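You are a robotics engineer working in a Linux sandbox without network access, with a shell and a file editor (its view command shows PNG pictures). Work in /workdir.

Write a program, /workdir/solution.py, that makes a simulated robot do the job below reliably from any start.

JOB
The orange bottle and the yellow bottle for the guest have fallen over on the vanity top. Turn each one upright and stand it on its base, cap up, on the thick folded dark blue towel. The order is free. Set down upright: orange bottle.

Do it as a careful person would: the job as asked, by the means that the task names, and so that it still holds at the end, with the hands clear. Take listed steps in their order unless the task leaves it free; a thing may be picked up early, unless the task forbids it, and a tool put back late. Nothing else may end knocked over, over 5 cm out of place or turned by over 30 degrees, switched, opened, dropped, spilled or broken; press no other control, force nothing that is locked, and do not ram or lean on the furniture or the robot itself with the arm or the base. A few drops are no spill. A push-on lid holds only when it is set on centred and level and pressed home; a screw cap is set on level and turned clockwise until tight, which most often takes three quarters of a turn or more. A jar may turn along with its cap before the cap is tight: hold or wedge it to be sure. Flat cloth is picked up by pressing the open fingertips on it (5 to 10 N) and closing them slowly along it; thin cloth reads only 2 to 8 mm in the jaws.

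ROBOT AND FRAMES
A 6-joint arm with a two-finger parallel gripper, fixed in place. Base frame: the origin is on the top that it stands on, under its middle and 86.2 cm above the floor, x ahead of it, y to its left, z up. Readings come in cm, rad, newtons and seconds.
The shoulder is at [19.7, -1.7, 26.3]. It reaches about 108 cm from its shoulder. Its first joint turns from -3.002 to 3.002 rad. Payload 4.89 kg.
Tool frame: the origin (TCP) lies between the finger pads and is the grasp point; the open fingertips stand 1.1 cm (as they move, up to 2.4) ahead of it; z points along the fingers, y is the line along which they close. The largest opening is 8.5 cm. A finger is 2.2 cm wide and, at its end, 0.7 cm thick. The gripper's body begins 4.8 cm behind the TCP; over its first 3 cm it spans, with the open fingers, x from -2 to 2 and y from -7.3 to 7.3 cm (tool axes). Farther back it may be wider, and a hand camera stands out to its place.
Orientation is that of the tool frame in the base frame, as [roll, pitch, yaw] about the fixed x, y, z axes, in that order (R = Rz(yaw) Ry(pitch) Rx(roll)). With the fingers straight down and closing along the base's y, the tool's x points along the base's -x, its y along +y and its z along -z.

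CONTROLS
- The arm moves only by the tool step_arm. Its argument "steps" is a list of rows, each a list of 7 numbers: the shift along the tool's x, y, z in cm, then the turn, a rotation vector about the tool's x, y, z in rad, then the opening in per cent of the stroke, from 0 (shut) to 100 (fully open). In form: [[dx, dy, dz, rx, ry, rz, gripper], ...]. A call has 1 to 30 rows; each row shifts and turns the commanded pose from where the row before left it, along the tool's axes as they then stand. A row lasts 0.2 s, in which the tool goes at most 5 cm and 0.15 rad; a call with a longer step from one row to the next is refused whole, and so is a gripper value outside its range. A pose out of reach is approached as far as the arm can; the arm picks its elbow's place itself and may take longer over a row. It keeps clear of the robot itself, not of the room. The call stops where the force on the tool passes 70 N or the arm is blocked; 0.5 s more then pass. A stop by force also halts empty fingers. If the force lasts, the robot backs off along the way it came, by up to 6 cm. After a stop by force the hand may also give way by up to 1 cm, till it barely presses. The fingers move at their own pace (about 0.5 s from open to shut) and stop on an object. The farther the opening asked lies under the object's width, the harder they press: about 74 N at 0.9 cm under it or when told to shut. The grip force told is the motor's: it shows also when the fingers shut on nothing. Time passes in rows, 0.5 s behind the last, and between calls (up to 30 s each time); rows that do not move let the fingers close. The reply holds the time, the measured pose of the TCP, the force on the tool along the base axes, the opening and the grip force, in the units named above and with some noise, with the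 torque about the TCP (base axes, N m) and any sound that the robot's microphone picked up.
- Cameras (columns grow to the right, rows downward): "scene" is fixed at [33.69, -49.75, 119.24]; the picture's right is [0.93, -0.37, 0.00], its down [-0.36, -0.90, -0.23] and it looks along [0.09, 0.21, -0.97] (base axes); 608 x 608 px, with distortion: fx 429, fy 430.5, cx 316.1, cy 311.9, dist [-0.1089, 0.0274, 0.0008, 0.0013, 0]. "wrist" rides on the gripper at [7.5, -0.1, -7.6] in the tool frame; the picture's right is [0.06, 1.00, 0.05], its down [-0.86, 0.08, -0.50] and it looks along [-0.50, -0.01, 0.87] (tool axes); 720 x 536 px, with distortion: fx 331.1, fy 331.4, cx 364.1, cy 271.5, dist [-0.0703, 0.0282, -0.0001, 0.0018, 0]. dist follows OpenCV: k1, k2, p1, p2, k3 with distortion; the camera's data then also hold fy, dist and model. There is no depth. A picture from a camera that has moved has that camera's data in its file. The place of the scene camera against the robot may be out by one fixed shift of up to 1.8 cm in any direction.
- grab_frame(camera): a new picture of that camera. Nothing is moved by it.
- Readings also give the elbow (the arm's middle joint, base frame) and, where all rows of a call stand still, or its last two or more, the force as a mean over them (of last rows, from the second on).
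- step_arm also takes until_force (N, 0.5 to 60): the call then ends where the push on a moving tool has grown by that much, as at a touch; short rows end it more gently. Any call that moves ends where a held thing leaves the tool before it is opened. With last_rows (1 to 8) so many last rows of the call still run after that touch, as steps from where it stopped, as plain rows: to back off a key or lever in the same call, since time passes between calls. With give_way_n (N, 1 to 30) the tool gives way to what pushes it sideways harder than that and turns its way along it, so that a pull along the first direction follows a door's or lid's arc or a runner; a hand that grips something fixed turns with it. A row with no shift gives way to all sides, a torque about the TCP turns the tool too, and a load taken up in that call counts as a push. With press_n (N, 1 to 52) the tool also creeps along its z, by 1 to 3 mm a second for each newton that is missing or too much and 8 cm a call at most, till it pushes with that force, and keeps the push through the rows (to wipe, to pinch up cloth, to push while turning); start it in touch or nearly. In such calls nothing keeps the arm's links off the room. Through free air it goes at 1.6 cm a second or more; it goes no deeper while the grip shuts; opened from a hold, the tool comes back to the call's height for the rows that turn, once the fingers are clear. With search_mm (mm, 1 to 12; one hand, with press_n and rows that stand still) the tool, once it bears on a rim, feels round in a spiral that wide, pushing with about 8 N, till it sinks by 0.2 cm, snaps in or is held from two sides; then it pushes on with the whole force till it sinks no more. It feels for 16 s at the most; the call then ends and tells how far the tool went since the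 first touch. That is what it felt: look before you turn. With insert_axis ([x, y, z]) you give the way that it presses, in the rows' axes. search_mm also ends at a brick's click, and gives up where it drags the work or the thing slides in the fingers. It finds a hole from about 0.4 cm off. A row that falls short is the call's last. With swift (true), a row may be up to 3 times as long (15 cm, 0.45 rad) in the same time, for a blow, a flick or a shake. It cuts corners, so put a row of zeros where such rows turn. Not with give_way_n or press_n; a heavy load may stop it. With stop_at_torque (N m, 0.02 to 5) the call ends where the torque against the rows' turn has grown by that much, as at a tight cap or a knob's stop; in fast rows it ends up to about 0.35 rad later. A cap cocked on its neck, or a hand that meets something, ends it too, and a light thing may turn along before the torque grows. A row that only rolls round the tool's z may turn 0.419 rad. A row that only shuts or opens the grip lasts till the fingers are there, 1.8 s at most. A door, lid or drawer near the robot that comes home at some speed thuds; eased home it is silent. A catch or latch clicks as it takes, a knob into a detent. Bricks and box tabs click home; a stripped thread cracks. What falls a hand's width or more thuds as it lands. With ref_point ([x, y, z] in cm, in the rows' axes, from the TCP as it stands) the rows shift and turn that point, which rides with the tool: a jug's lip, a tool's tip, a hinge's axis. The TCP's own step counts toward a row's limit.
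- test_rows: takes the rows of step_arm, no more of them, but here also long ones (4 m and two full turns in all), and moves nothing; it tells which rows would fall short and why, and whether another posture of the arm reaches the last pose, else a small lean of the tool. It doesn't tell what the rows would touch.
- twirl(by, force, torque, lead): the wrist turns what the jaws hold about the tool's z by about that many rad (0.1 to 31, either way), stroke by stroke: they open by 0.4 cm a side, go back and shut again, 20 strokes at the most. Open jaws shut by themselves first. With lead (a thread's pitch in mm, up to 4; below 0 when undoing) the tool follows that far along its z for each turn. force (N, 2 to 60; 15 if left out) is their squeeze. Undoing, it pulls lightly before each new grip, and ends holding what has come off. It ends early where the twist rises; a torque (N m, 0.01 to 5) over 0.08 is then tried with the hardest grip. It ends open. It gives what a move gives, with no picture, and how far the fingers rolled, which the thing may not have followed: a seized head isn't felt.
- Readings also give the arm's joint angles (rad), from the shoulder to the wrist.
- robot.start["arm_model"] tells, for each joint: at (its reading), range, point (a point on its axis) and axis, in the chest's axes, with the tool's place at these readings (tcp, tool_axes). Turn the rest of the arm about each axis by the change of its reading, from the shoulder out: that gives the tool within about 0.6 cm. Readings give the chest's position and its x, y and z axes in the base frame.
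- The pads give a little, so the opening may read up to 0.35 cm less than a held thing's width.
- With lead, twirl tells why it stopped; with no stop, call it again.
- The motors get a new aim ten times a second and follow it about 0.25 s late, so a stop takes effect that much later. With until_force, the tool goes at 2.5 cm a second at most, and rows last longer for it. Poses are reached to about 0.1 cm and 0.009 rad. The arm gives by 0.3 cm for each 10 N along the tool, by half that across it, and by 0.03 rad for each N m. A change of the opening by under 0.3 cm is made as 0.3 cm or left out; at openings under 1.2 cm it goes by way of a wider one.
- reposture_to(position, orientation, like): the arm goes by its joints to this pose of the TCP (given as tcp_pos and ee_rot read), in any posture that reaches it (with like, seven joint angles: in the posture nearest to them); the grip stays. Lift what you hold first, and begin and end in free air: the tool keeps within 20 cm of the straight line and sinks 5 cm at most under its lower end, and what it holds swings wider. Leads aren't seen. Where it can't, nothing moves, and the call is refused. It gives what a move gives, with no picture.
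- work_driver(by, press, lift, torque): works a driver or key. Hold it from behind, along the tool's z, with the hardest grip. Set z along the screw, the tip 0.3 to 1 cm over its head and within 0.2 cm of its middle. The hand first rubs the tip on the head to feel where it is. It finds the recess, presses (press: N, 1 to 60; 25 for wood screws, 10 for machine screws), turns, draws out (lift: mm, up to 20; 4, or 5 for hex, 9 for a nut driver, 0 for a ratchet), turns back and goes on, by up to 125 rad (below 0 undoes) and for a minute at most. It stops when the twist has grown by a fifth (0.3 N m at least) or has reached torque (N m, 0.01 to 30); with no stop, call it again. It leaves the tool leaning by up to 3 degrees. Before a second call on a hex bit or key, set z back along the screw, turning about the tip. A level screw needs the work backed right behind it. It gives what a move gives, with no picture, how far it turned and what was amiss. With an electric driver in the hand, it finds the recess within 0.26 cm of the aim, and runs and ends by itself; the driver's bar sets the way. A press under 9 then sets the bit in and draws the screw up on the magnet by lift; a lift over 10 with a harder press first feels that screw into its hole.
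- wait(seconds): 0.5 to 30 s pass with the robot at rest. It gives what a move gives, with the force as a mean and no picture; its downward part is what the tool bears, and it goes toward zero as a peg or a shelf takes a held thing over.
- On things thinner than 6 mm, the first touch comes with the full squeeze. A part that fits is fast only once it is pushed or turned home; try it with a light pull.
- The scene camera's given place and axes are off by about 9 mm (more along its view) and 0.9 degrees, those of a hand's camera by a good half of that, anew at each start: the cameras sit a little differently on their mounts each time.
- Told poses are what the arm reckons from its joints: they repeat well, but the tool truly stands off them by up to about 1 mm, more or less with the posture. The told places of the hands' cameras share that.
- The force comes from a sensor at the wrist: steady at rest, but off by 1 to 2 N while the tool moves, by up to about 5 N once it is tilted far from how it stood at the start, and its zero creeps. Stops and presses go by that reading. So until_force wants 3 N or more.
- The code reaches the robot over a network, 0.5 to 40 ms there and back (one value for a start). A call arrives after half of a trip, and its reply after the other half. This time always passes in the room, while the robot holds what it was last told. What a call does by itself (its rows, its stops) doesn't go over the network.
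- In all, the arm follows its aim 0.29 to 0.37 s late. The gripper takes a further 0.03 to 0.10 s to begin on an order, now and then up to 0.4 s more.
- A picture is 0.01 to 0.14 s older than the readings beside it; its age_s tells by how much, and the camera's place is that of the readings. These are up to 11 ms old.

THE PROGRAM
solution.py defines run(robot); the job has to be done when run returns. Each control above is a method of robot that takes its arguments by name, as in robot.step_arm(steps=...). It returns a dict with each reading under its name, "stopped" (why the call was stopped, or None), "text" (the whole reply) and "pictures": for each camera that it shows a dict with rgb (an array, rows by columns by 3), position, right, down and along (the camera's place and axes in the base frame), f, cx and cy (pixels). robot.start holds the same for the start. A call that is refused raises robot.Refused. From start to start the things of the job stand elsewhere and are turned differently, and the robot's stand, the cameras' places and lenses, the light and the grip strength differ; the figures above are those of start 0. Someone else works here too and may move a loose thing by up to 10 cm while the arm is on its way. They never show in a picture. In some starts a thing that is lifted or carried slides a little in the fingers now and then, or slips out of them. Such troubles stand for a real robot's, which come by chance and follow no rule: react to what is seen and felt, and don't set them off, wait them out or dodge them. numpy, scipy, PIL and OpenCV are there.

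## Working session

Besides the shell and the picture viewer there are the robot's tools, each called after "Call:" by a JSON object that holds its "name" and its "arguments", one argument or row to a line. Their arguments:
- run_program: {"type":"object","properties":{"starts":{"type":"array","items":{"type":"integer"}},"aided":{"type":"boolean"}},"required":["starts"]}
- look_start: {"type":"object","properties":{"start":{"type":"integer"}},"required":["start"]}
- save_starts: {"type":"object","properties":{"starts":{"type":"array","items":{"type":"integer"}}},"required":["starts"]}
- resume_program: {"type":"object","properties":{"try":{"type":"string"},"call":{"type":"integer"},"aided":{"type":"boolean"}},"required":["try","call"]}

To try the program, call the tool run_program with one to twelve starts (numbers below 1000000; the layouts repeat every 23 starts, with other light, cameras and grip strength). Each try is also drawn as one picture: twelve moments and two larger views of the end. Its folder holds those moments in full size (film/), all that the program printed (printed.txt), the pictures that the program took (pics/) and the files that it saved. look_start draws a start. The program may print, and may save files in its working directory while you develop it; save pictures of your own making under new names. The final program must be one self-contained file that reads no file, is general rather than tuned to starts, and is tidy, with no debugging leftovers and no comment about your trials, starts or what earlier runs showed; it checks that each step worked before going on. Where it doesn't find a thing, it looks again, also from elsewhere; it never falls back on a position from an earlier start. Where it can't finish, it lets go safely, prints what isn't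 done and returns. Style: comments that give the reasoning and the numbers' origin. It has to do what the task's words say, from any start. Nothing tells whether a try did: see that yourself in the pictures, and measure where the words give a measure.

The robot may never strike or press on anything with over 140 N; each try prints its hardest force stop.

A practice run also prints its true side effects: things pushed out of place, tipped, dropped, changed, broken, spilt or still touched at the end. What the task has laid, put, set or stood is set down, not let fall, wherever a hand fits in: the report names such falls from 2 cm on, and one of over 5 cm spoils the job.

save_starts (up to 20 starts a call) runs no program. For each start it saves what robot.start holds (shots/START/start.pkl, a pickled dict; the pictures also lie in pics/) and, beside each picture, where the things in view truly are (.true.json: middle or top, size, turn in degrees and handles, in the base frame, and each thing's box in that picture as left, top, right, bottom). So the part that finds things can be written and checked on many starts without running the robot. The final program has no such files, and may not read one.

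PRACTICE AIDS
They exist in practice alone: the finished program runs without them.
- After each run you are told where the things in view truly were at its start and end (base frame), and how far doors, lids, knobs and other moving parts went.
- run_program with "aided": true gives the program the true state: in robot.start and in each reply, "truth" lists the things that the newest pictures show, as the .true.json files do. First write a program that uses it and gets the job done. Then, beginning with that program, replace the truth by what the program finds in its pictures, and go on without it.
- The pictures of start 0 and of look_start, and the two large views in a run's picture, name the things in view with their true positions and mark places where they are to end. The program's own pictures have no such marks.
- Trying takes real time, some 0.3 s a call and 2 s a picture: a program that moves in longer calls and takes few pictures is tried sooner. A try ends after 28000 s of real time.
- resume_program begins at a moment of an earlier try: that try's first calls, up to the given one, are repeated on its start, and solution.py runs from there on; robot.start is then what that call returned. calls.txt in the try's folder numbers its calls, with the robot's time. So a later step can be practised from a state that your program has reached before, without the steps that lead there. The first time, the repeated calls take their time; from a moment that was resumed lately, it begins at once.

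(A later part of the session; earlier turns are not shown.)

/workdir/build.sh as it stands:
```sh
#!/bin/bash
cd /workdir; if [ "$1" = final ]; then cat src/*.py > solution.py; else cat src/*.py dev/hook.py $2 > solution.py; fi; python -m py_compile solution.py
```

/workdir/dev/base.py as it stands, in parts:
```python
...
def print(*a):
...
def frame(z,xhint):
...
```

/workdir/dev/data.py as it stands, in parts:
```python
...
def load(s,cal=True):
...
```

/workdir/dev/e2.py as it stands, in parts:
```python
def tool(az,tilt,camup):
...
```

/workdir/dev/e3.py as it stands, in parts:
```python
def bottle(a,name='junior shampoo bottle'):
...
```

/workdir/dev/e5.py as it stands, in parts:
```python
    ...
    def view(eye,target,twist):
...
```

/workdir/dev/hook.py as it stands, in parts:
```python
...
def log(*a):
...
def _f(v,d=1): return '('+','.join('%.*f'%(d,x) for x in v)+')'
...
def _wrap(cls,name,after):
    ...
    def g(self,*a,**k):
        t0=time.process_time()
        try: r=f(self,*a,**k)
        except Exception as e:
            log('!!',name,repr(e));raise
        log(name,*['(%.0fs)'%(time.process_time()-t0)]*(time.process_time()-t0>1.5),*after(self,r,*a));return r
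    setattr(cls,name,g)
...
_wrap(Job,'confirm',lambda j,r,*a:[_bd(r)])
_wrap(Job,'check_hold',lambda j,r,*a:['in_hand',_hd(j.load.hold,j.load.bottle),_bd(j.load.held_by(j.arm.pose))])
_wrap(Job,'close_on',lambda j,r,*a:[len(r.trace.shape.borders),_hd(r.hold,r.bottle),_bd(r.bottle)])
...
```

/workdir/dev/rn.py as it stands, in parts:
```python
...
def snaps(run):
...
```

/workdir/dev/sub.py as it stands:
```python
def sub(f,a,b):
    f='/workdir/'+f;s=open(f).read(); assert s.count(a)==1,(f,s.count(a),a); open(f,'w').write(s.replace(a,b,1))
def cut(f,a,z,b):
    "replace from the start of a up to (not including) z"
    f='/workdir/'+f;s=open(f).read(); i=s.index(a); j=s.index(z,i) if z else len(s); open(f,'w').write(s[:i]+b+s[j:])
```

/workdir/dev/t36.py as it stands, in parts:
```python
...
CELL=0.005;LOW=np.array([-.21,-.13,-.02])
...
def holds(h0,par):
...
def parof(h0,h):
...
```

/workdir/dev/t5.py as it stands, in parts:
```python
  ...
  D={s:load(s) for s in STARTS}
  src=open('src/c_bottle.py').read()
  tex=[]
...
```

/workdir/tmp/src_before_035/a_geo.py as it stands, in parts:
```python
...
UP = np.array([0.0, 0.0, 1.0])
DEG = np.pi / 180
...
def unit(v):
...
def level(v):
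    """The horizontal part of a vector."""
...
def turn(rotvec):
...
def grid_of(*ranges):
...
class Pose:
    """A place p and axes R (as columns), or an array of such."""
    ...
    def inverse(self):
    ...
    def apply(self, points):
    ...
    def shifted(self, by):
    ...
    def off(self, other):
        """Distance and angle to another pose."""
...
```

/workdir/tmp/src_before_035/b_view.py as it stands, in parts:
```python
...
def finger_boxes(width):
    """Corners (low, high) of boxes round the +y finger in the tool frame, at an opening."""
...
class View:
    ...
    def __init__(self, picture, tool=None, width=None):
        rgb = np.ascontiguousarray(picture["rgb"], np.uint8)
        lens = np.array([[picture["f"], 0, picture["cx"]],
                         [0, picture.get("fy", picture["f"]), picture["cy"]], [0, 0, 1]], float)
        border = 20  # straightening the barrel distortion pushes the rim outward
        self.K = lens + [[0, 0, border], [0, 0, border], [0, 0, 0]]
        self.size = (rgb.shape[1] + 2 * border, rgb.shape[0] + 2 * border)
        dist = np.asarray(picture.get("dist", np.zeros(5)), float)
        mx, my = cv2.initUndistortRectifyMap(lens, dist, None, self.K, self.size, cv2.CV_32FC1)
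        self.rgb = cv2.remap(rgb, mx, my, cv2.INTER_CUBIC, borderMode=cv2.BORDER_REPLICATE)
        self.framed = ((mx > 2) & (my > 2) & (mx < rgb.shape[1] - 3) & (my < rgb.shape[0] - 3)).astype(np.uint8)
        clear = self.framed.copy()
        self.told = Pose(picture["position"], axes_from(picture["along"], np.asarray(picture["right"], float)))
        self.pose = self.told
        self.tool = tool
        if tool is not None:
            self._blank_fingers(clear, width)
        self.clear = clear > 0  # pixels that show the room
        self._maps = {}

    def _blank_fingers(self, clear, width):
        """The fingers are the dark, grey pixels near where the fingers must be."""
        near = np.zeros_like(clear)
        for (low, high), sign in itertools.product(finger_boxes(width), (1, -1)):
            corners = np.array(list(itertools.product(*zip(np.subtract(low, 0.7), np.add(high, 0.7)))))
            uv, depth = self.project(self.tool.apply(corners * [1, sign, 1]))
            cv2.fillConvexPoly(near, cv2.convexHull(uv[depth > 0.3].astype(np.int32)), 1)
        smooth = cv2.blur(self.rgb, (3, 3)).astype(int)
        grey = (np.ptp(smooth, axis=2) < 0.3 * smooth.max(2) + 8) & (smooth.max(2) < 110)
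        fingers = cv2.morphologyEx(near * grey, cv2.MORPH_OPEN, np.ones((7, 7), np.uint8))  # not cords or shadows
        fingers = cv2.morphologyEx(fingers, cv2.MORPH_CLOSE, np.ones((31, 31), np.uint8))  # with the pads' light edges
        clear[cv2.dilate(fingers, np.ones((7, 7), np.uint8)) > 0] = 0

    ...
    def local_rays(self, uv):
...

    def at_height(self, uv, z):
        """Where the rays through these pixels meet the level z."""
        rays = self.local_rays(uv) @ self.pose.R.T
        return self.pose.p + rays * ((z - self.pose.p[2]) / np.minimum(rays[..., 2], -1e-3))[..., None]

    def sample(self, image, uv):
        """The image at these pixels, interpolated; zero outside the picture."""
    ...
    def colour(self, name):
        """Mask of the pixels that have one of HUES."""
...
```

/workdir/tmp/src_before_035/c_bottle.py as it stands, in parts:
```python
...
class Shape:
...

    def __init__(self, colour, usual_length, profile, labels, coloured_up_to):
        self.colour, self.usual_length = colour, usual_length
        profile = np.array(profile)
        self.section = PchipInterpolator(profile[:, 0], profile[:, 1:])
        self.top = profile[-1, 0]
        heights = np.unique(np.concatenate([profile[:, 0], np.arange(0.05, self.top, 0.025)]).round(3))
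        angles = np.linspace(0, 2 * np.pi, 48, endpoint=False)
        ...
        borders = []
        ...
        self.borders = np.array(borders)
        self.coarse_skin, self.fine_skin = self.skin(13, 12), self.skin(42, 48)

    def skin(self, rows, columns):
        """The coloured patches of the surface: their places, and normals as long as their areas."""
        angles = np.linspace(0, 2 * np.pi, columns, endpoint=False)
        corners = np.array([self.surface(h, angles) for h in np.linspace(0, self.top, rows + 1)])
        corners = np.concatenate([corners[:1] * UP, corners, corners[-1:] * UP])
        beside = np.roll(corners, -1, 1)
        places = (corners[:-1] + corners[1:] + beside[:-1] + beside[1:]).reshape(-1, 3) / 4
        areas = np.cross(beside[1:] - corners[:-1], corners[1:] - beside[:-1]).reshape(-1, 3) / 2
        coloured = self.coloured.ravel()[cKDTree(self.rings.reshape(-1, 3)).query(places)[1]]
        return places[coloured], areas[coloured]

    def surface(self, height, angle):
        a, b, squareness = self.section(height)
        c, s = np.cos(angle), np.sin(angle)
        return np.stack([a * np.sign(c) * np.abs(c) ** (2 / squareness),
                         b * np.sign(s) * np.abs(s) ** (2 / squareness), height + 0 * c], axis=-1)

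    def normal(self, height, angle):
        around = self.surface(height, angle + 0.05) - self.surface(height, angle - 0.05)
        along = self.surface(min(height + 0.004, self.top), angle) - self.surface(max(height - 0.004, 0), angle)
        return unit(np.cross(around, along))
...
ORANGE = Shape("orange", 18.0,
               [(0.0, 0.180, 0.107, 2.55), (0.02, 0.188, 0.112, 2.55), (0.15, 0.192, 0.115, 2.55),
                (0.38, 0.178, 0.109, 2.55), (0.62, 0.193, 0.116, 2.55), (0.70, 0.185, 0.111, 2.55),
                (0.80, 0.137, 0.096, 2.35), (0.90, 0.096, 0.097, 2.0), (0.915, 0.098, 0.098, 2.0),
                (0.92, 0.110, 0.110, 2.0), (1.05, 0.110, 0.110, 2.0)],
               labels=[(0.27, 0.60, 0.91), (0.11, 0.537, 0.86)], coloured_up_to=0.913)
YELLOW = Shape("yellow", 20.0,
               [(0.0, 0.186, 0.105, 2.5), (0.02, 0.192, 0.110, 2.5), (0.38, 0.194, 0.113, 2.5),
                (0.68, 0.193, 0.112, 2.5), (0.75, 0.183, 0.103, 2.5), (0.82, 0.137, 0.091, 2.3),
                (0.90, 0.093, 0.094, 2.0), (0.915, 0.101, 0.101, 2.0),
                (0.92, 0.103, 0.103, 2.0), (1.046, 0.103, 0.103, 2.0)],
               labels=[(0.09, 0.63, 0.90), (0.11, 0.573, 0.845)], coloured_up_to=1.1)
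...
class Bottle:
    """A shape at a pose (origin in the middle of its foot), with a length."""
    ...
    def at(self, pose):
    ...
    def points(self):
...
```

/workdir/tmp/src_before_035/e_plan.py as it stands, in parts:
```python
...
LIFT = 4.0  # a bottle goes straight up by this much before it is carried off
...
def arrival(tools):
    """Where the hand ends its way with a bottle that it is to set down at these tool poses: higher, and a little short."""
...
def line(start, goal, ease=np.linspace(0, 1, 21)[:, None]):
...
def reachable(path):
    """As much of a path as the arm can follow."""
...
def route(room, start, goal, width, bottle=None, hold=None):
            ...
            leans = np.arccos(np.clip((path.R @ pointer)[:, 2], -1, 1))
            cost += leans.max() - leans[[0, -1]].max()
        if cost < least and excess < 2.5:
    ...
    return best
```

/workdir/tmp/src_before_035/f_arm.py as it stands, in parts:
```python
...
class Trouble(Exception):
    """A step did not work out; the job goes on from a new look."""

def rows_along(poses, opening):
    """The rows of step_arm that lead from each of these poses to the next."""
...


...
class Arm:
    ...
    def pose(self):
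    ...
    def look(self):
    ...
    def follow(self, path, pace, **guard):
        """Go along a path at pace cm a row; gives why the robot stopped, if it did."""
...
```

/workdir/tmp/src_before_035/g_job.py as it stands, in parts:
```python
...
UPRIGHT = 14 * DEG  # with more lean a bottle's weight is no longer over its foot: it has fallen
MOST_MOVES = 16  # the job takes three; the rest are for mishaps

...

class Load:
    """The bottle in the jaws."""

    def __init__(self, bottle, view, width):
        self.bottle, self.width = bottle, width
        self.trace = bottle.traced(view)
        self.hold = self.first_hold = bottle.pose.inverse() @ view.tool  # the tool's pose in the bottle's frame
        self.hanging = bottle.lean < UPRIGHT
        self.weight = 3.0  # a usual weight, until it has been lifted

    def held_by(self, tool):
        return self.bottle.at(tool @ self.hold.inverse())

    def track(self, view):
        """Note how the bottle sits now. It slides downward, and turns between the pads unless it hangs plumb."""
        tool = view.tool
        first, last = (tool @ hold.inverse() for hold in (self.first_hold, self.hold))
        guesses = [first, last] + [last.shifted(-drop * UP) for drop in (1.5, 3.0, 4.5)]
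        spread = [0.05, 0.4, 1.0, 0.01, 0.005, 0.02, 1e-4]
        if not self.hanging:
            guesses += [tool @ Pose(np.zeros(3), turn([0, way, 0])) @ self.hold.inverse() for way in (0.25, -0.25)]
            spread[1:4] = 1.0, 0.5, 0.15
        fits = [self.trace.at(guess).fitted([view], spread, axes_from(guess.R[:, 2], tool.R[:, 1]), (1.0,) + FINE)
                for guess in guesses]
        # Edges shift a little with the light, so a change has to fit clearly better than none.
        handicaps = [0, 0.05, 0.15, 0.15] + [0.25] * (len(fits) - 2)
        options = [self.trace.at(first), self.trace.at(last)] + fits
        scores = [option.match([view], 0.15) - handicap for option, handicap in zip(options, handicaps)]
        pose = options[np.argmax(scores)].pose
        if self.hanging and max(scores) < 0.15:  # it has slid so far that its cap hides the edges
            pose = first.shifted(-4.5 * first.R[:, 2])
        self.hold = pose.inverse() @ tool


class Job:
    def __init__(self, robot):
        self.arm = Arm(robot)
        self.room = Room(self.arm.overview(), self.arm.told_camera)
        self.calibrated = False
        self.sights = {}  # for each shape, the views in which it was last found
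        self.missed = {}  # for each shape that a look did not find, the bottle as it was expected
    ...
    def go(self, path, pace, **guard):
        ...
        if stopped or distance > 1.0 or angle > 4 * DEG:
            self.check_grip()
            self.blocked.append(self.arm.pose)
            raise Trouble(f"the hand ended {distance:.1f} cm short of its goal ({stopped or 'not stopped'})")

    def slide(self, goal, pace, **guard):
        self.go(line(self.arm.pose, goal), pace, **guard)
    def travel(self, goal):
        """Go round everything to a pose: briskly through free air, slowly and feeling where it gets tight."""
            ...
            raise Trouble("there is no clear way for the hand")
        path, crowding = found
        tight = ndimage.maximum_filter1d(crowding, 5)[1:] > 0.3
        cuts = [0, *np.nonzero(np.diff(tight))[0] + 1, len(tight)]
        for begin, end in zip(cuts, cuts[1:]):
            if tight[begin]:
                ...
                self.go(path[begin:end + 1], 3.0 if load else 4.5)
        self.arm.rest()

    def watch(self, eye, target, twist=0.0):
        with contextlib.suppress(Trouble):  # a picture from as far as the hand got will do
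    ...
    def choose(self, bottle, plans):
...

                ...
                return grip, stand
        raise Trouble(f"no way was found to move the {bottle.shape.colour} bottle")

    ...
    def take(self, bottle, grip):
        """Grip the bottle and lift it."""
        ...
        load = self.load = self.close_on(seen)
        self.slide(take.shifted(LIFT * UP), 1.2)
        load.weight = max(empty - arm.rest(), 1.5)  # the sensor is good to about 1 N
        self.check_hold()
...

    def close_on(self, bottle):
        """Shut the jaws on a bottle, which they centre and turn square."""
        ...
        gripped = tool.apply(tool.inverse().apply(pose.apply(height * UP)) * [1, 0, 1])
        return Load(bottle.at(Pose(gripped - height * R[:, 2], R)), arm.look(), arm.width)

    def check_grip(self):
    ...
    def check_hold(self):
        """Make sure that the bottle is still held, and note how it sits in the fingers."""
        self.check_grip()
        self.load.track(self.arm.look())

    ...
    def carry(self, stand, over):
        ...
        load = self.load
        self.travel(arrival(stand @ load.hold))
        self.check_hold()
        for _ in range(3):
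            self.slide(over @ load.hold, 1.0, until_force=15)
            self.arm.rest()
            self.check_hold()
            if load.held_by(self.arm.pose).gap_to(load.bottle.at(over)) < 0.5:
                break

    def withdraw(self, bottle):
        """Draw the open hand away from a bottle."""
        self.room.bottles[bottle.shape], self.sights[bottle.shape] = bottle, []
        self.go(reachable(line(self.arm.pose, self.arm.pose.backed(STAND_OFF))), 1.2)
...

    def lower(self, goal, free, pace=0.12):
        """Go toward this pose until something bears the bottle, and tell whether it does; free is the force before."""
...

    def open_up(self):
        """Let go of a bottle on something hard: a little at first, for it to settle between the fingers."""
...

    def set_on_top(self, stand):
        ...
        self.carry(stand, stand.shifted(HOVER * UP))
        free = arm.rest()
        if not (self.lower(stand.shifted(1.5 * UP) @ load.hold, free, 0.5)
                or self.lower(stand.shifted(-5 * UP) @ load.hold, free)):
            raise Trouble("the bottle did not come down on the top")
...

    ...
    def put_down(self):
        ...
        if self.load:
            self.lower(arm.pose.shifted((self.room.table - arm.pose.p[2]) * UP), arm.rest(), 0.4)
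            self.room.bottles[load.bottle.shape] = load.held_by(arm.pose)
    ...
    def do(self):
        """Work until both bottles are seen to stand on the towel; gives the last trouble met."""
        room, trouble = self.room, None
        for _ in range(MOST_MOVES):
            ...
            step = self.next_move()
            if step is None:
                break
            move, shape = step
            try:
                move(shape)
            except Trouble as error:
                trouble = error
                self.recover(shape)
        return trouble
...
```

```bash
cd /workdir && sed -i "s|f='/workdir/'+f;|f='/workdir/'+('' if '/' in f else 'src/')+f;|" dev/sub.py && python - <<'E'
exec(open('/workdir/dev/sub.py').read())
sub('b_view.py','''        self.tool = tool
        if tool is not None:
            self._blank_fingers(clear, width)''','''        self.tool, self.width = tool, width
        if tool is not None:
            self._blank_fingers(clear)''')
sub('b_view.py','def _blank_fingers(self, clear, width):','def _blank_fingers(self, clear):')
sub('b_view.py','itertools.product(finger_boxes(width), (1, -1))','itertools.product(finger_boxes(self.width), (1, -1))')
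sub('c_bottle.py','''        coloured = self.coloured.ravel()[cKDTree(self.rings.reshape(-1, 3)).query(places)[1]]
''','''        coloured = self.coloured_near(places)
''')
sub('c_bottle.py','''        self.coarse_skin, self.fine_skin = self.skin(13, 12), self.skin(42, 48)
''','''        self.coarse_skin, self.fine_skin = self.skin(13, 12), self.skin(42, 48)
        cells = grid_of(*[np.arange(low, high, self.CELL) for low, high in zip(*self.BOX)])
        filled = np.abs(cells[..., 1]) < self.depth(cells, 1)
        self.cells = filled.astype(np.int8)  # 0 outside, 1 under label or white cap, 2 under the colour
        self.cells[filled] += self.coloured_near(cells[filled])

    def coloured_near(self, points):
        return self.coloured.ravel()[cKDTree(self.rings.reshape(-1, 3)).query(points)[1]]

    def depth(self, points, k):
        """Half the bottle's extent along its axis k (0 or 1) on the lines through these points."""
        heights = np.clip(points[..., 2], 0, self.top)
        *halves, squareness = np.moveaxis(self.section(heights), -1, 0)
        rest = np.maximum(1 - np.abs(points[..., 1 - k] / halves[1 - k]) ** squareness, 0)
        return halves[k] * rest ** (1 / squareness) * (heights == points[..., 2])

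    def meets_colour(self, rays):
        """For rows of points along rays, whether the first that is in the bottle is under its colour."""
        index = np.moveaxis((rays - self.BOX[0]) / self.CELL + 0.5, -1, 0).astype(int)
        kinds = self.cells.ravel()[np.ravel_multi_index(index, self.cells.shape, mode="clip")]
        return kinds[np.arange(len(kinds)), (kinds > 0).argmax(1)] == 2
''')
sub('c_bottle.py','''    def __init__(self, colour, usual_length, profile''','''    BOX, CELL = np.array([(-0.21, -0.13, -0.02), (0.21, 0.13, 1.08)]), 0.005  # a box round it, cut into cells

    def __init__(self, colour, usual_length, profile''')
cut('g_job.py','class Load:','class Job:','''class Load:
    """The bottle in the jaws. It may slide along or across itself there, and turn between the pads."""

    def __init__(self, bottle, view):
        self.bottle, self.width = bottle, view.width
        self.plumb = bottle.lean < UPRIGHT  # whether it has hung upright all the time, with nothing to turn it
        self.weight = 3.0  # a usual weight, until it has been lifted
        first, length = bottle.pose.inverse() @ view.tool, bottle.length
        self.slips = grid_of(np.arange(-1, length - first.p[2], 0.5), np.arange(-1.5 if self.plumb else -3.5, 2.1, 0.5),
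                             np.arange(-24, 25, 4) * DEG).reshape(-1, 3)
        along, across, turned = self.slips.T[..., None]
        self.holds = Pose(first.p + along * UP + across * unit(level(first.R[:, 2])), first.R @ turn(turned * [0, 1, 0]))
        self.now = np.abs(self.slips).sum(1).argmin()

        # For each of these holds: the jaws' opening, and which pixels would have the bottle's colour.
        pad = self.holds.apply(grid_of([-1, 0, 1], [0], np.linspace(-1.6, 1.6, 5)).reshape(-1, 3))
        widths = 2 * length * bottle.shape.depth(pad / length, np.abs(first.R[:2, 1]).argmax()).max(1)
        self.widths = widths - widths[self.now] + view.width
        self.pixels, rays = view.rays_into_jaws()
        self.looks = np.array([bottle.shape.meets_colour(hold.apply(rays) / length) for hold in self.holds])
        self.trust = np.where(self.looks[self.now] == self.coloured_in(view), 1.0, 0.3)  # less where the model errs

    @property
    def hold(self):
        """The tool's pose in the bottle's frame."""
        return self.holds[self.now]

    def held_by(self, tool):
        return self.bottle.at(tool @ self.hold.inverse())

    def coloured_in(self, view):
        return view.sample(view.colour(self.bottle.shape.colour), self.pixels) > 0.5

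    def track(self, view):
        """Take the hold that best explains picture and opening; a change has to explain the more, the larger it is."""
        costs = (self.looks != self.coloured_in(view)) @ self.trust
        costs += 25 * np.maximum(np.abs(self.widths - view.width) - 0.05, 0)
        change = self.slips - self.slips[self.now]
        costs += 3 * change.any(1) + np.abs(change) @ [0.7, 1.0, 80 if self.plumb else 35]
        self.now = np.argmin(costs + 4 * np.maximum(-change[:, 0], 0))  # it hardly ever slides up


''')
sub('g_job.py','arm.look(), arm.width)','arm.look())')
sub('g_job.py','MOST_MOVES = 16','MOST_MOVES = 40')
sub('f_arm.py','''def rows_along(''','''class Slid(Trouble):
    """The robot stopped because the bottle moved in the fingers, which still hold it."""


def rows_along(''')
sub('g_job.py','''            self.check_grip()
            self.blocked.append(self.arm.pose)
''','''            self.check_grip()
            if self.load and "left the tool" in str(stopped):
                raise Slid("the bottle slid in the fingers")
            self.blocked.append(self.arm.pose)
''')
sub('g_job.py','''        path, crowding = found
''','''        path, crowding = found
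        if load:
            self.load.plumb &= max(self.load.held_by(tool).lean for tool in path) < UPRIGHT
''')
cut('g_job.py','''        self.slide(take.shifted(LIFT * UP), 1.2)
''','''    def close_on(''','''        with contextlib.suppress(Slid):
            self.slide(take.shifted(LIFT * UP), 1.2)
        load.weight = max(empty - arm.rest(), 1.5)  # the sensor is good to about 1 N
        self.check_hold()
        if not load.plumb and load.slips[load.now, 1] < -1.2:  # a hold by the very fingertips would not last
            self.lower(take.shifted(-UP))
            self.open_up()
            raise Trouble(f"the {bottle.shape.colour} bottle slid in the fingers and was put back")

''')
cut('g_job.py','''        self.travel(arrival(stand @ load.hold))
''','''            self.arm.rest()
            self.check_hold()
            if load.held_by''','''        for _ in range(3):
            with contextlib.suppress(Slid):
                self.travel(arrival(stand @ load.hold))
            self.check_hold()
            if self.arm.pose.off(arrival(stand @ load.hold))[0] < 4.5:
                break
        for _ in range(3):
            with contextlib.suppress(Slid):
                self.slide(over @ load.hold, 1.0, until_force=15)
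''')
cut('g_job.py','''    def lower(''','''    def open_up(''','''    def lower(self, goal, pace=0.12):
        """Go toward this pose until something bears the bottle, and tell whether it does."""
        for _ in range(4):  # a jolt can stop the hand too, so a stop counts only if it comes again at once
            before = self.arm.pose
            stopped = self.arm.follow(reachable(line(before, goal)), pace, until_force=self.load.weight + 3)
            self.check_grip()
            if not stopped or self.arm.pose.off(before)[0] < 0.4:
                break
        return bool(stopped)

''')
sub('g_job.py','''        free = arm.rest()
        if not (self.lower(stand.shifted(1.5 * UP) @ load.hold, free, 0.5)
                or self.lower(stand.shifted(-5 * UP) @ load.hold, free)):''','''        if not (self.lower(stand.shifted(1.5 * UP) @ load.hold, 0.5) or self.lower(stand.shifted(-5 * UP) @ load.hold)):''')
sub('g_job.py',' * UP), arm.rest(), 0.4)',' * UP), 0.4)')
sub('b_view.py','''    def at_height(''','''    def rays_into_jaws(self):
        """Pixels strewn over the picture's middle, and points along their rays in the tool frame.

        Points behind a finger are put far away.
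        """
        uv = grid_of(np.arange(-250, 250, 18) + self.K[0, 2], np.arange(0, self.size[1], 18)).reshape(-1, 2)
        uv += np.random.default_rng(0).uniform(0, 18, uv.shape)
        uv = uv[self.sample(self.framed, uv) > 0.99]
        rays = (self.tool.inverse() @ self.pose).apply(unit(self.local_rays(uv))[:, None] * np.geomspace(2, 20, 48)[:, None])
        mirrored = np.where([False, True, False], np.abs(rays), rays)
        for low, high in finger_boxes(self.width):
            within = ((mirrored > np.subtract(low, [0.2, 0, 0.2])) & (mirrored < np.add(high, 0.2))).all(-1)
            rays[within.cumsum(1) > 0] = 99
        return uv, rays

    def at_height(''')
E
cat > dev/t41.py <<'E'
exec(open('/workdir/dev/t36.py').read().split("if __name__")[0])
for f in ('f_arm','g_job'): exec(open('/workdir/src/%s.py'%f).read())
D=pickle.load(open('/workdir/tmp/holds.pkl','rb'));S=np.array([1,1,57.3]);np.set_printoptions(precision=1)
for e in D:
    if '%s:%d'%(e['run'],e['its'][0][0]) not in sys.argv: continue
    get,_=snaps(e['run']);sh=ORANGE if e['c']=='orange' else YELLOW
    for i,(k,p,R) in enumerate(e['its'][:4]):
        v=get(k);h=Pose(p,R).inverse()@v.tool
        if i==0: t=time.time();h0=h;L=Load(Bottle(sh,Pose(p,R),e['L']),v);print('\n',e['run'],k,'%.1fs'%(time.time()-t),end=' ')
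        else: L.track(v);print(parof(h0,h)*S,L.slips[L.now]*S,end='; ')
E
python dev/t41.py 034_start13:27 034_start13:38 034_start7:84 034_start6:47 034_start6:121
```

```text
 034_start13 27 3.4s [ 0.  -0.1 -0.8] [0. 0. 0.]; [9.7 1.3 0. ] [9.  1.5 0. ]; [ 9.4  1.3 -0.3] [9.  1.5 0. ]; 
 034_start13 38 1.4s [ 3.4 -0.2  0.2] [2.  0.5 0. ]; 
 034_start6 47 1.3s [ 3.3 -0.  -0.2] [3.5 0.  0. ]; 
 034_start6 121 1.3s [ 3.1  0.6 -1.8] [0. 0. 0.]; 
 034_start7 84 1.4s [-0.  -0.1 -0.9] [0. 0. 0.]; [  1.    0.8 -16.3] [ 1.  2. -4.]; [  1.    0.9 -16.5] [ 1.  2. -4.]; 
```

```bash
cd /workdir && python - <<'E'
exec(open('/workdir/dev/sub.py').read())
sub('g_job.py','[0.7, 1.0, 80 if','[0.7, 2.0, 80 if')
sub('e_plan.py','cost += leans.max() - leans[[0, -1]].max()','cost += 3 * (leans.max() - leans[[0, -1]].max())  # tipped, it may turn in the fingers')
sub('f_arm.py','''class Slid(''','''class NoWay(Trouble):
    """The arm cannot make a move as things stand."""


class Slid(''')
sub('g_job.py','raise Trouble(f"no way was found','raise NoWay(f"no way was found')
sub('g_job.py','room, trouble = self.room, None','room, trouble, stuck = self.room, None, 0')
sub('g_job.py','''            if step is None:
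                break
            move, shape = step
            try:
                move(shape)
            except Trouble as error:
                trouble = error
''','''            if step is None or stuck > 2:
                break
            move, shape = step
            if stuck:  # stood elsewhere and turned, the bottle may be easier to take
                move = self.stand_on_top
            try:
                move(shape)
                stuck = 0
            except Trouble as error:
                trouble, stuck = error, stuck + 1 if isinstance(error, NoWay) else 0
''')
E
./build.sh dev && python -c "import solution"
```

```text
(no output)
```

Call:
{"name": "run_program", "arguments": {
  "starts": [6,7,13,16,17,18,19,20],
  "aided": true
}}

```text
start 6: the program ran to its end; ended at 60 s after 40 calls; force stops 0; side effects: shower gel is still touched; picture: runs/035_start6/film.png
truly, at the start (base frame, cm): shower gel bottle middle [65.2, 4.6, 1.5], turned 89.0 degrees; folded hand towel middle [41.7, 2.7, 1.9]; junior shampoo bottle middle [107.8, 19.6, 17.7], turned 176.0 degrees; shower gel bottle flip lid middle [55.6, 4.8, 1.5], turned to 0.0 degrees (shut 0.0, open 150.0); face cloth middle [49.8, 31.9, -0.4], its own corners [[65.5, 45.5, 0.5], [36.6, 47.8, -0.3], [34.6, 18.5, -0.4], [63.6, 17.1, -0.2]], 100% lying open; measuring jug middle [22.6, 26.8, 6.8], turned -15.0 degrees
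truly, at the end (base frame, cm): shower gel bottle middle [65.3, 4.6, 1.5], turned 89.0 degrees; folded hand towel middle [41.7, 2.7, 1.9]; junior shampoo bottle middle [107.8, 19.6, 17.7], turned 176.0 degrees; scrubbing brush middle [85.5, 10.5, 3.6], turned -94.0 degrees; face cloth middle [49.8, 31.9, -0.4], its own corners [[65.5, 45.5, 0.5], [36.6, 47.8, -0.3], [34.6, 18.5, -0.4], [63.6, 17.1, -0.2]], 100% lying open; wide-tooth comb middle [71.2, 45.1, -0.3], turned 177.0 degrees; hair dryer middle [105.2, 26.4, 2.4], turned 176.0 degrees
truly, parts that move: shower gel bottle flip lid turns from 0 (shut) to 150 (open) degrees: 0 at the start, 0 to 0 on the way, 0 at the end; junior shampoo bottle flip lid turns from 0 (shut) to 150 (open) degrees: -0 at the start, -0 to -0 on the way, -0 at the end; right mirror door turns from 0 (shut) to 105 (open) degrees: 0 at the start, 0 to 0 on the way, 0 at the end
   ~~~~~^^^^^^^^^^^
  File "solution.py", line 1857, in <lambda>
    _wrap(Job,'close_on',lambda j,r,*a:[len(r.trace.shape.borders),_hd(r.hold,r.bottle),_bd(r.bottle)])
                                            ^^^^^^^
AttributeError: 'Load' object has no attribute 'trace'. Did you mean: 'track'?

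start 7: the program ran to its end; ended at 66 s after 41 calls; force stops 0; side effects: shower gel is still touched; picture: runs/035_start7/film.png
truly, at the start (base frame, cm): shower gel bottle middle [38.8, -34.8, 1.9], turned 41.0 degrees; folded hand towel middle [14.6, -23.1, 2.4]; junior shampoo bottle middle [78.2, -54.6, 17.0], turned 131.0 degrees; face cloth middle [47.8, -8.1, 0.3], its own corners [[66.8, -9.7, 1.3], [49.7, 11.0, 0.4], [28.7, -6.9, 0.2], [47.1, -27.1, 0.4]], 100% lying open; bath salts lid middle [63.2, 6.9, 7.7], turned 152.0 degrees; measuring jug middle [27.5, 5.2, 7.0], turned -60.0 degrees; lid middle [53.2, 15.2, 4.6], turned -62.0 degrees; bath salts jar middle [63.2, 6.9, 4.1], turned 152.0 degrees; body butter jar middle [53.2, 15.2, 2.3], turned -62.0 degrees; left mirror door middle [52.3, 12.3, 62.8], turned to 0.0 degrees (shut 0.0, open 105.0); spray bottle middle [41.7, 25.0, 13.0], turned 21.0 degrees; shower gel bottle flip lid middle [33.1, -28.2, 2.0], turned to 0.0 degrees (shut 0.0, open 150.0); wide-tooth comb middle [70.6, -13.3, 0.3], turned 133.0 degrees; teaspoon middle [74.7, -6.0, 0.6], turned 108.0 degrees; rubber duck middle [25.8, 22.8, 3.6], turned -89.0 degrees
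truly, at the end (base frame, cm): shower gel bottle middle [38.8, -34.9, 2.0], turned 41.0 degrees; folded hand towel middle [14.6, -23.1, 2.4]; junior shampoo bottle middle [78.2, -54.6, 17.0], turned 131.0 degrees; shower gel bottle flip lid middle [33.1, -28.2, 2.0], turned to 0.0 degrees (shut 0.0, open 150.0); hair spray can middle [40.0, -55.6, 7.4], turned -123.0 degrees; scrubbing brush middle [57.5, -46.2, 4.0], turned -138.0 degrees; lid middle [40.0, -55.6, 13.9], turned -123.0 degrees; face cloth middle [47.8, -8.1, 0.3], its own corners [[66.8, -9.7, 1.3], [49.7, 11.0, 0.4], [28.7, -6.9, 0.2], [47.1, -27.1, 0.4]], 100% lying open; wide-tooth comb middle [70.6, -13.3, 0.3], turned 133.0 degrees; hair dryer middle [81.0, -48.4, 2.9], turned 131.0 degrees; measuring jug middle [27.5, 5.2, 7.0], turned -60.0 degrees
truly, parts that move: left mirror door turns from 0 (shut) to 105 (open) degrees: 0 at the start, 0 to 0 on the way, 0 at the end; shower gel bottle flip lid turns from 0 (shut) to 150 (open) degrees: 0 at the start, 0 to 0 on the way, 0 at the end; right mirror door turns from 0 (shut) to 105 (open) degrees: 0 at the start, 0 to 0 on the way, 0 at the end; junior shampoo bottle flip lid turns from 0 (shut) to 150 (open) degrees: -0 at the start, -0 to -0 on the way, -0 at the end; hair dryer switch slides from 0 (shut) to 17 (open) mm: -0 at the start, -0 to -0 on the way, -0 at the end
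   ~~~~~^^^^^^^^^^^
  File "solution.py", line 1857, in <lambda>
    _wrap(Job,'close_on',lambda j,r,*a:[len(r.trace.shape.borders),_hd(r.hold,r.bottle),_bd(r.bottle)])
                                            ^^^^^^^
AttributeError: 'Load' object has no attribute 'trace'. Did you mean: 'track'?

start 13: the program ran to its end; ended at 63 s after 40 calls; force stops 0; side effects: shower gel is still touched; picture: runs/035_start13/film.png
truly, at the start (base frame, cm): shower gel bottle middle [58.4, 10.3, 2.5], turned 92.0 degrees; folded hand towel middle [47.8, -4.5, 1.7]; junior shampoo bottle middle [98.3, 25.2, 17.8], turned -178.0 degrees
truly, at the end (base frame, cm): shower gel bottle middle [58.4, 10.3, 2.6], turned 91.0 degrees; folded hand towel middle [47.8, -4.5, 1.6]; junior shampoo bottle middle [98.3, 25.2, 17.8], turned -178.0 degrees; shower gel bottle flip lid middle [48.6, 9.8, 2.5], turned to 0.0 degrees (shut 0.0, open 150.0); scrubbing brush middle [76.6, 13.6, 3.5], turned -88.0 degrees; toilet roll middle [66.7, 26.9, 4.1], turned -168.0 degrees; face cloth middle [37.8, 31.5, -0.6], its own corners [[52.5, 46.7, 0.3], [22.7, 46.3, -0.5], [23.7, 16.2, -0.7], [53.5, 17.8, -0.5]], 100% lying open; toilet roll middle [81.3, 38.4, 4.1], turned 65.0 degrees; wide-tooth comb middle [58.1, 47.3, -0.6], turned -177.0 degrees; hair dryer middle [94.9, 31.9, 2.2], turned -178.0 degrees
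truly, parts that move: junior shampoo bottle flip lid turns from 0 (shut) to 150 (open) degrees: -0 at the start, -0 to -0 on the way, -0 at the end; hair dryer switch slides from 0 (shut) to 19 (open) mm: -0 at the start, -0 to -0 on the way, -0 at the end; shower gel bottle flip lid turns from 0 (shut) to 150 (open) degrees: 0 at the start, 0 to 0 on the way, 0 at the end
   ~~~~~^^^^^^^^^^^
  File "solution.py", line 1857, in <lambda>
    _wrap(Job,'close_on',lambda j,r,*a:[len(r.trace.shape.borders),_hd(r.hold,r.bottle),_bd(r.bottle)])
                                            ^^^^^^^
AttributeError: 'Load' object has no attribute 'trace'. Did you mean: 'track'?

start 16: the program ran to its end; ended at 84 s after 58 calls; force stops 0; side effects: shower gel is still touched; picture: runs/035_start16/film.png
truly, at the start (base frame, cm): shower gel bottle middle [72.1, 8.5, 3.0], turned -87.0 degrees; folded hand towel middle [37.3, 0.8, 1.9]; junior shampoo bottle middle [110.0, 19.9, 18.7], turned 177.0 degrees; shower gel bottle flip lid middle [61.6, 8.5, 3.0], turned to 0.0 degrees (shut 0.0, open 150.0)
truly, at the end (base frame, cm): shower gel bottle middle [69.2, 2.9, 1.7], turned -79.0 degrees; folded hand towel middle [37.3, 0.8, 1.9]; junior shampoo bottle middle [110.0, 19.9, 18.7], turned 177.0 degrees; scrubbing brush middle [88.4, 9.9, 3.7], turned -89.0 degrees; bath salts jar middle [82.0, 30.8, 3.7], turned -36.0 degrees; bath salts lid middle [82.0, 30.8, 7.7], turned -36.0 degrees; face cloth middle [50.5, 30.6, -0.4], its own corners [[66.1, 44.4, 0.5], [36.6, 46.3, -0.3], [35.5, 16.4, -0.4], [65.1, 16.0, -0.3]], 100% lying open; wide-tooth comb middle [71.8, 44.6, -0.3], turned 179.0 degrees; hair dryer middle [107.1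, 26.8, 2.4], turned 178.0 degrees
truly, parts that move: shower gel bottle flip lid turns from 0 (shut) to 150 (open) degrees: 0 at the start, 0 to 0 on the way, 0 at the end; junior shampoo bottle flip lid turns from 0 (shut) to 150 (open) degrees: -0 at the start, -0 to -0 on the way, -0 at the end; right mirror door turns from 0 (shut) to 105 (open) degrees: 0 at the start, 0 to 0 on the way, 0 at the end; hair dryer switch slides from 0 (shut) to 19 (open) mm: -0 at the start, -0 to -0 on the way, -0 at the end
   ~~~~~^^^^^^^^^^^
  File "solution.py", line 1857, in <lambda>
    _wrap(Job,'close_on',lambda j,r,*a:[len(r.trace.shape.borders),_hd(r.hold,r.bottle),_bd(r.bottle)])
                                            ^^^^^^^
AttributeError: 'Load' object has no attribute 'trace'. Did you mean: 'track'?

start 17: the program ran to its end; ended at 63 s after 40 calls; force stops 0; side effects: shower gel is still touched; picture: runs/035_start17/film.png
truly, at the start (base frame, cm): shower gel bottle middle [60.9, 17.8, 2.6], turned 95.0 degrees; folded hand towel middle [40.6, -1.1, 1.9]; junior shampoo bottle middle [90.8, 33.7, 16.2], turned -174.0 degrees; cream cleanser flip lid middle [75.9, 2.0, 19.9], turned to -0.0 degrees (shut 0.0, open 150.0)
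truly, at the end (base frame, cm): shower gel bottle middle [60.9, 17.7, 2.6], turned 94.0 degrees; folded hand towel middle [40.6, -1.1, 1.9]; junior shampoo bottle middle [90.8, 33.7, 16.2], turned -174.0 degrees; shower gel bottle flip lid middle [52.5, 16.7, 2.5], turned to 0.0 degrees (shut 0.0, open 150.0); scrubbing brush middle [71.9, 21.4, 3.6], turned -83.0 degrees; cream cleanser middle [76.0, 2.0, 9.4], turned -98.0 degrees; cream cleanser flip lid middle [75.9, 2.0, 19.9], turned to -0.0 degrees (shut 0.0, open 150.0); hair dryer middle [87.2, 39.5, 2.4], turned -173.0 degrees; face cloth middle [35.2, 35.0, -0.2], its own corners [[47.2, 49.9, 0.8], [20.4, 47.4, -0.1], [23.4, 20.0, -0.2], [50.5, 23.8, -0.1]], 100% lying open; wide-tooth comb middle [52.3, 50.9, -0.1], turned -172.0 degrees; hair dryer switch middle [91.1, 41.9, 4.1], slid to -0.0 (shut 0.0, open 1.7); junior shampoo bottle flip lid middle [90.8, 33.7, 25.5], turned to -0.0 degrees (shut 0.0, open 150.0); tissue middle [70.7, 58.4, 2.8], its own corners [[78.7, 64.8, 2.3], [61.0, 61.6, 2.3], [61.6, 58.1, 6.1], [79.3, 61.4, 6.1]], 54% lying open; box middle [70.6, 58.9, 1.9], turned -170.0 degrees
truly, parts that move: cream cleanser flip lid turns from 0 (shut) to 150 (open) degrees: -0 at the start, -0 to -0 on the way, -0 at the end; junior shampoo bottle flip lid turns from 0 (shut) to 150 (open) degrees: -0 at the start, -0 to -0 on the way, -0 at the end; right mirror door turns from 0 (shut) to 105 (open) degrees: 0 at the start, 0 to 0 on the way, 0 at the end; hair dryer switch slides from 0 (shut) to 17 (open) mm: -0 at the start, -0 to -0 on the way, -0 at the end; shower gel bottle flip lid turns from 0 (shut) to 150 (open) degrees: 0 at the start, 0 to 0 on the way, 0 at the end
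   ~~~~~^^^^^^^^^^^
  File "solution.py", line 1857, in <lambda>
    _wrap(Job,'close_on',lambda j,r,*a:[len(r.trace.shape.borders),_hd(r.hold,r.bottle),_bd(r.bottle)])
                                            ^^^^^^^
AttributeError: 'Load' object has no attribute 'trace'. Did you mean: 'track'?

start 18: the program ran to its end; ended at 62 s after 41 calls; force stops 0; side effects: shower gel is still touched; picture: runs/035_start18/film.png
truly, at the start (base frame, cm): shower gel bottle middle [50.2, 13.0, 1.8], turned -98.0 degrees; folded hand towel middle [38.1, -1.9, 2.1]; junior shampoo bottle middle [89.6, 18.0, 18.0], turned 176.0 degrees; right mirror door middle [58.1, 46.3, 67.4], turned to 0.0 degrees (shut 0.0, open 105.0); shower gel bottle flip lid middle [40.8, 14.4, 1.8], turned to 0.0 degrees (shut 0.0, open 150.0); left mirror door middle [18.5, 49.2, 67.4], turned to 0.0 degrees (shut 0.0, open 105.0); face cloth middle [30.7, 30.2, -0.2], its own corners [[45.9, 44.2, -0.2], [17.2, 46.2, 0.0], [15.3, 16.4, -0.2], [44.8, 15.2, -0.1]], 100% lying open
truly, at the end (base frame, cm): shower gel bottle middle [50.2, 13.0, 1.8], turned -98.0 degrees; folded hand towel middle [38.1, -2.0, 2.1]; junior shampoo bottle middle [89.6, 18.0, 18.0], turned 176.0 degrees; shower gel bottle flip lid middle [40.8, 14.4, 1.8], turned to 0.0 degrees (shut 0.0, open 150.0); scrubbing brush middle [67.1, 8.6, 3.9], turned -93.0 degrees; face cloth middle [30.7, 30.2, -0.2], its own corners [[45.9, 44.2, -0.2], [17.2, 46.2, 0.0], [15.3, 16.4, -0.2], [44.8, 15.2, -0.1]], 100% lying open; wide-tooth comb middle [52.2, 43.5, 0.1], turned 176.0 degrees; toilet roll middle [80.1, 0.5, 4.5], turned -50.0 degrees; hair dryer middle [86.9, 24.9, 2.7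], turned 176.0 degrees; tissue middle [73.0, 48.2, 3.1], its own corners [[82.7, 53.4, 2.5], [63.3, 53.5, 2.5], [63.3, 49.6, 6.6], [82.7, 49.6, 6.6]], 55% lying open; box middle [73.0, 48.7, 2.1], turned 180.0 degrees; teaspoon middle [50.3, 56.7, 0.3], turned 163.0 degrees
truly, parts that move: right mirror door turns from 0 (shut) to 105 (open) degrees: 0 at the start, 0 to 0 on the way, 0 at the end; shower gel bottle flip lid turns from 0 (shut) to 150 (open) degrees: 0 at the start, 0 to 0 on the way, 0 at the end; left mirror door turns from 0 (shut) to 105 (open) degrees: 0 at the start, 0 to 0 on the way, 0 at the end; junior shampoo bottle flip lid turns from 0 (shut) to 150 (open) degrees: -0 at the start, -0 to -0 on the way, -0 at the end
   ~~~~~^^^^^^^^^^^
  File "solution.py", line 1857, in <lambda>
    _wrap(Job,'close_on',lambda j,r,*a:[len(r.trace.shape.borders),_hd(r.hold,r.bottle),_bd(r.bottle)])
                                            ^^^^^^^
AttributeError: 'Load' object has no attribute 'trace'. Did you mean: 'track'?

start 19: the program ran to its end; ended at 67 s after 43 calls; force stops 0; side effects: shower gel is still touched; picture: runs/035_start19/film.png
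truly, at the start (base frame, cm): shower gel bottle middle [6.7, -59.2, 1.5], turned -10.0 degrees; folded hand towel middle [5.9, -30.0, 1.9]; junior shampoo bottle middle [21.1, -100.6, 17.9], turned 86.0 degrees; bath salts lid middle [56.6, -44.3, 7.6], turned 57.0 degrees; face cloth middle [32.9, -42.5, -0.3], its own corners [[46.8, -58.1, -0.2], [48.7, -29.2, -0.2], [19.4, -27.4, -0.3], [18.2, -56.5, -0.2]], 100% lying open; wide-tooth comb middle [46.3, -63.8, -0.2], turned 88.0 degrees; bath salts jar middle [56.6, -44.3, 3.7], turned 57.0 degrees; toilet roll middle [35.7, -82.5, 4.3], turned -156.0 degrees; right mirror door middle [49.0, -69.5, 66.3], turned to 0.0 degrees (shut 0.0, open 105.0); teaspoon middle [59.7, -60.1, 0.1], turned 69.0 degrees; shower gel bottle flip lid middle [8.3, -49.6, 1.6], turned to 0.0 degrees (shut 0.0, open 150.0); lid middle [60.9, -29.3, 4.3], turned -44.0 degrees; left mirror door middle [51.7, -30.5, 66.3], turned to 0.0 degrees (shut 0.0, open 105.0); tissue middle [50.9, -84.2, 2.9], its own corners [[56.1, -93.8, 2.3], [56.0, -74.6, 2.3], [52.2, -74.6, 6.3], [52.3, -93.8, 6.3]], 55% lying open
truly, at the end (base frame, cm): shower gel bottle middle [6.5, -59.2, 1.5], turned -10.0 degrees; folded hand towel middle [5.9, -30.0, 1.9]; junior shampoo bottle middle [21.1, -100.6, 17.9], turned 86.0 degrees; scrubbing brush middle [11.7, -80.2, 3.7], turned -177.0 degrees; face cloth middle [32.9, -42.5, -0.3], its own corners [[46.8, -58.1, -0.2], [48.7, -29.2, -0.2], [19.4, -27.4, -0.3], [18.2, -56.5, -0.2]], 100% lying open; box of bandages middle [-3.2, -91.3, 4.8], turned 125.0 degrees; toilet roll middle [35.7, -82.5, 4.3], turned -156.0 degrees; wide-tooth comb middle [46.3, -63.8, -0.2], turned 88.0 degrees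; hair dryer middle [27.9, -98.0, 2.5], turned 87.0 degrees
truly, parts that move: right mirror door turns from 0 (shut) to 105 (open) degrees: 0 at the start, 0 to 0 on the way, 0 at the end; shower gel bottle flip lid turns from 0 (shut) to 150 (open) degrees: 0 at the start, 0 to 0 on the way, 0 at the end; left mirror door turns from 0 (shut) to 105 (open) degrees: 0 at the start, 0 to 0 on the way, 0 at the end; junior shampoo bottle flip lid turns from 0 (shut) to 150 (open) degrees: -0 at the start, -0 to -0 on the way, -0 at the end
   ~~~~~^^^^^^^^^^^
  File "solution.py", line 1857, in <lambda>
    _wrap(Job,'close_on',lambda j,r,*a:[len(r.trace.shape.borders),_hd(r.hold,r.bottle),_bd(r.bottle)])
                                            ^^^^^^^
AttributeError: 'Load' object has no attribute 'trace'. Did you mean: 'track'?

start 20: the program ran to its end; ended at 64 s after 40 calls; force stops 0; side effects: shower gel is still touched; picture: runs/035_start20/film.png
truly, at the start (base frame, cm): shower gel bottle middle [60.2, -39.2, 3.1], turned 55.0 degrees; folded hand towel middle [26.9, -20.3, 2.3]; junior shampoo bottle middle [94.7, -53.2, 17.4], turned 138.0 degrees; spray bottle trigger middle [44.1, 22.2, 22.3], turned to -0.0 degrees (shut 0.0, open 20.0); left mirror door middle [59.7, 12.2, 64.7], turned to 0.0 degrees (shut 0.0, open 105.0); measuring jug middle [36.7, 3.9, 7.1], turned 10.0 degrees; soap pump middle [73.3, -22.3, 18.0], slid to -0.0 (shut 0.0, open 1.3); spray bottle middle [47.3, 23.9, 13.3], turned 28.0 degrees; lid middle [59.9, 15.1, 4.6], turned -46.0 degrees; bath salts lid middle [73.3, 8.9, 7.8], turned 130.0 degrees; face cloth middle [57.6, -9.2, 0.1], its own corners [[77.1, -7.8, 0.0], [56.9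, 10.7, 0.2], [37.9, -10.5, 0.1], [59.4, -28.9, 0.3]], 100% lying open; body butter jar middle [59.9, 15.1, 2.3], turned -46.0 degrees; bath salts jar middle [73.3, 8.9, 4.1], turned 130.0 degrees
truly, at the end (base frame, cm): shower gel bottle middle [60.1, -39.3, 3.1], turned 54.0 degrees; folded hand towel middle [26.9, -20.3, 2.3]; junior shampoo bottle middle [94.7, -53.2, 17.4], turned 138.0 degrees; shower gel bottle flip lid middle [52.6, -34.3, 3.1], turned to 0.0 degrees (shut 0.0, open 150.0); scrubbing brush middle [74.2, -48.7, 4.0], turned -121.0 degrees; soap dispenser middle [74.3, -23.1, 7.6], turned 54.0 degrees; soap pump middle [73.3, -22.3, 18.0], slid to -0.0 (shut 0.0, open 1.3); hair spray can middle [73.6, -67.1, 7.5], turned 117.0 degrees; face cloth middle [57.6, -9.2, 0.1], its own corners [[77.1, -7.8, 0.0], [56.9, 10.7, 0.2], [37.9, -10.5, 0.1], [59.4, -28.9, 0.3]], 100% lying open; lid middle [73.6, -67.1, 14.2], turned 117.0 degrees; wide-tooth comb middle [81.6, -11.5, 0.4], turned 140.0 degrees; hair dryer middle [96.8, -46.4, 2.8], turned 138.0 degrees; hair dryer switch middle [101.3, -47.8, 4.5], slid to -0.0 (shut 0.0, open 1.8); junior shampoo bottle flip lid middle [94.7, -53.1, 27.5], turned to -0.0 degrees (shut 0.0, open 150.0); tissue middle [100.1, -20.7, 3.3], its own corners [[110.5, -22.5, 2.7], [95.9, -11.0, 2.7], [93.6, -13.9, 6.7], [108.3, -25.3, 6.7]], 55% lying open; box middle [100.4, -20.3, 2.3], turned 142.0 degrees
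truly, parts that move: spray bottle trigger turns from 0 (shut) to 20 (open) degrees: -0 at the start, -0 to -0 on the way, -0 at the end; left mirror door turns from 0 (shut) to 105 (open) degrees: 0 at the start, 0 to 0 on the way, 0 at the end; soap pump slides from 0 (shut) to 13 (open) mm: -0 at the start, -0 to -0 on the way, -0 at the end; junior shampoo bottle flip lid turns from 0 (shut) to 150 (open) degrees: -0 at the start, -0 to -0 on the way, -0 at the end; right mirror door turns from 0 (shut) to 105 (open) degrees: 0 at the start, 0 to 0 on the way, 0 at the end; shower gel bottle flip lid turns from 0 (shut) to 150 (open) degrees: 0 at the start, 0 to 0 on the way, 0 at the end; hair dryer switch slides from 0 (shut) to 18 (open) mm: -0 at the start, -0 to -0 on the way, -0 at the end
   ~~~~~^^^^^^^^^^^
  File "solution.py", line 1857, in <lambda>
    _wrap(Job,'close_on',lambda j,r,*a:[len(r.trace.shape.borders),_hd(r.hold,r.bottle),_bd(r.bottle)])
                                            ^^^^^^^
AttributeError: 'Load' object has no attribute 'trace'. Did you mean: 'track'?
```

```bash
cd /workdir && python - <<'E'
exec(open('/workdir/dev/sub.py').read())
sub('dev/hook.py','[len(r.trace.shape.borders),_hd','[_hd')
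sub('dev/hook.py',"""        log(name,*['(%.0fs)'%(time.process_time()-t0)]*(time.process_time()-t0>1.5),*after(self,r,*a));return r""","""        try: log(name,*['(%.0fs)'%(time.process_time()-t0)]*(time.process_time()-t0>1.5),*after(self,r,*a))
        except Exception as e: log('HOOK',name,repr(e))
        return r""")
sub('dev/hook.py',"['in_hand',","['in_hand','slip'+_f(j.load.slips[j.load.now]*[1,1,57.3]),")
E
./build.sh dev && python -c "import solution"; rm -rf runs/035_*/snap*; df -h /workdir | tail -1
```

```text
/dev/vda        252G  6.0G   76G   8% /
```

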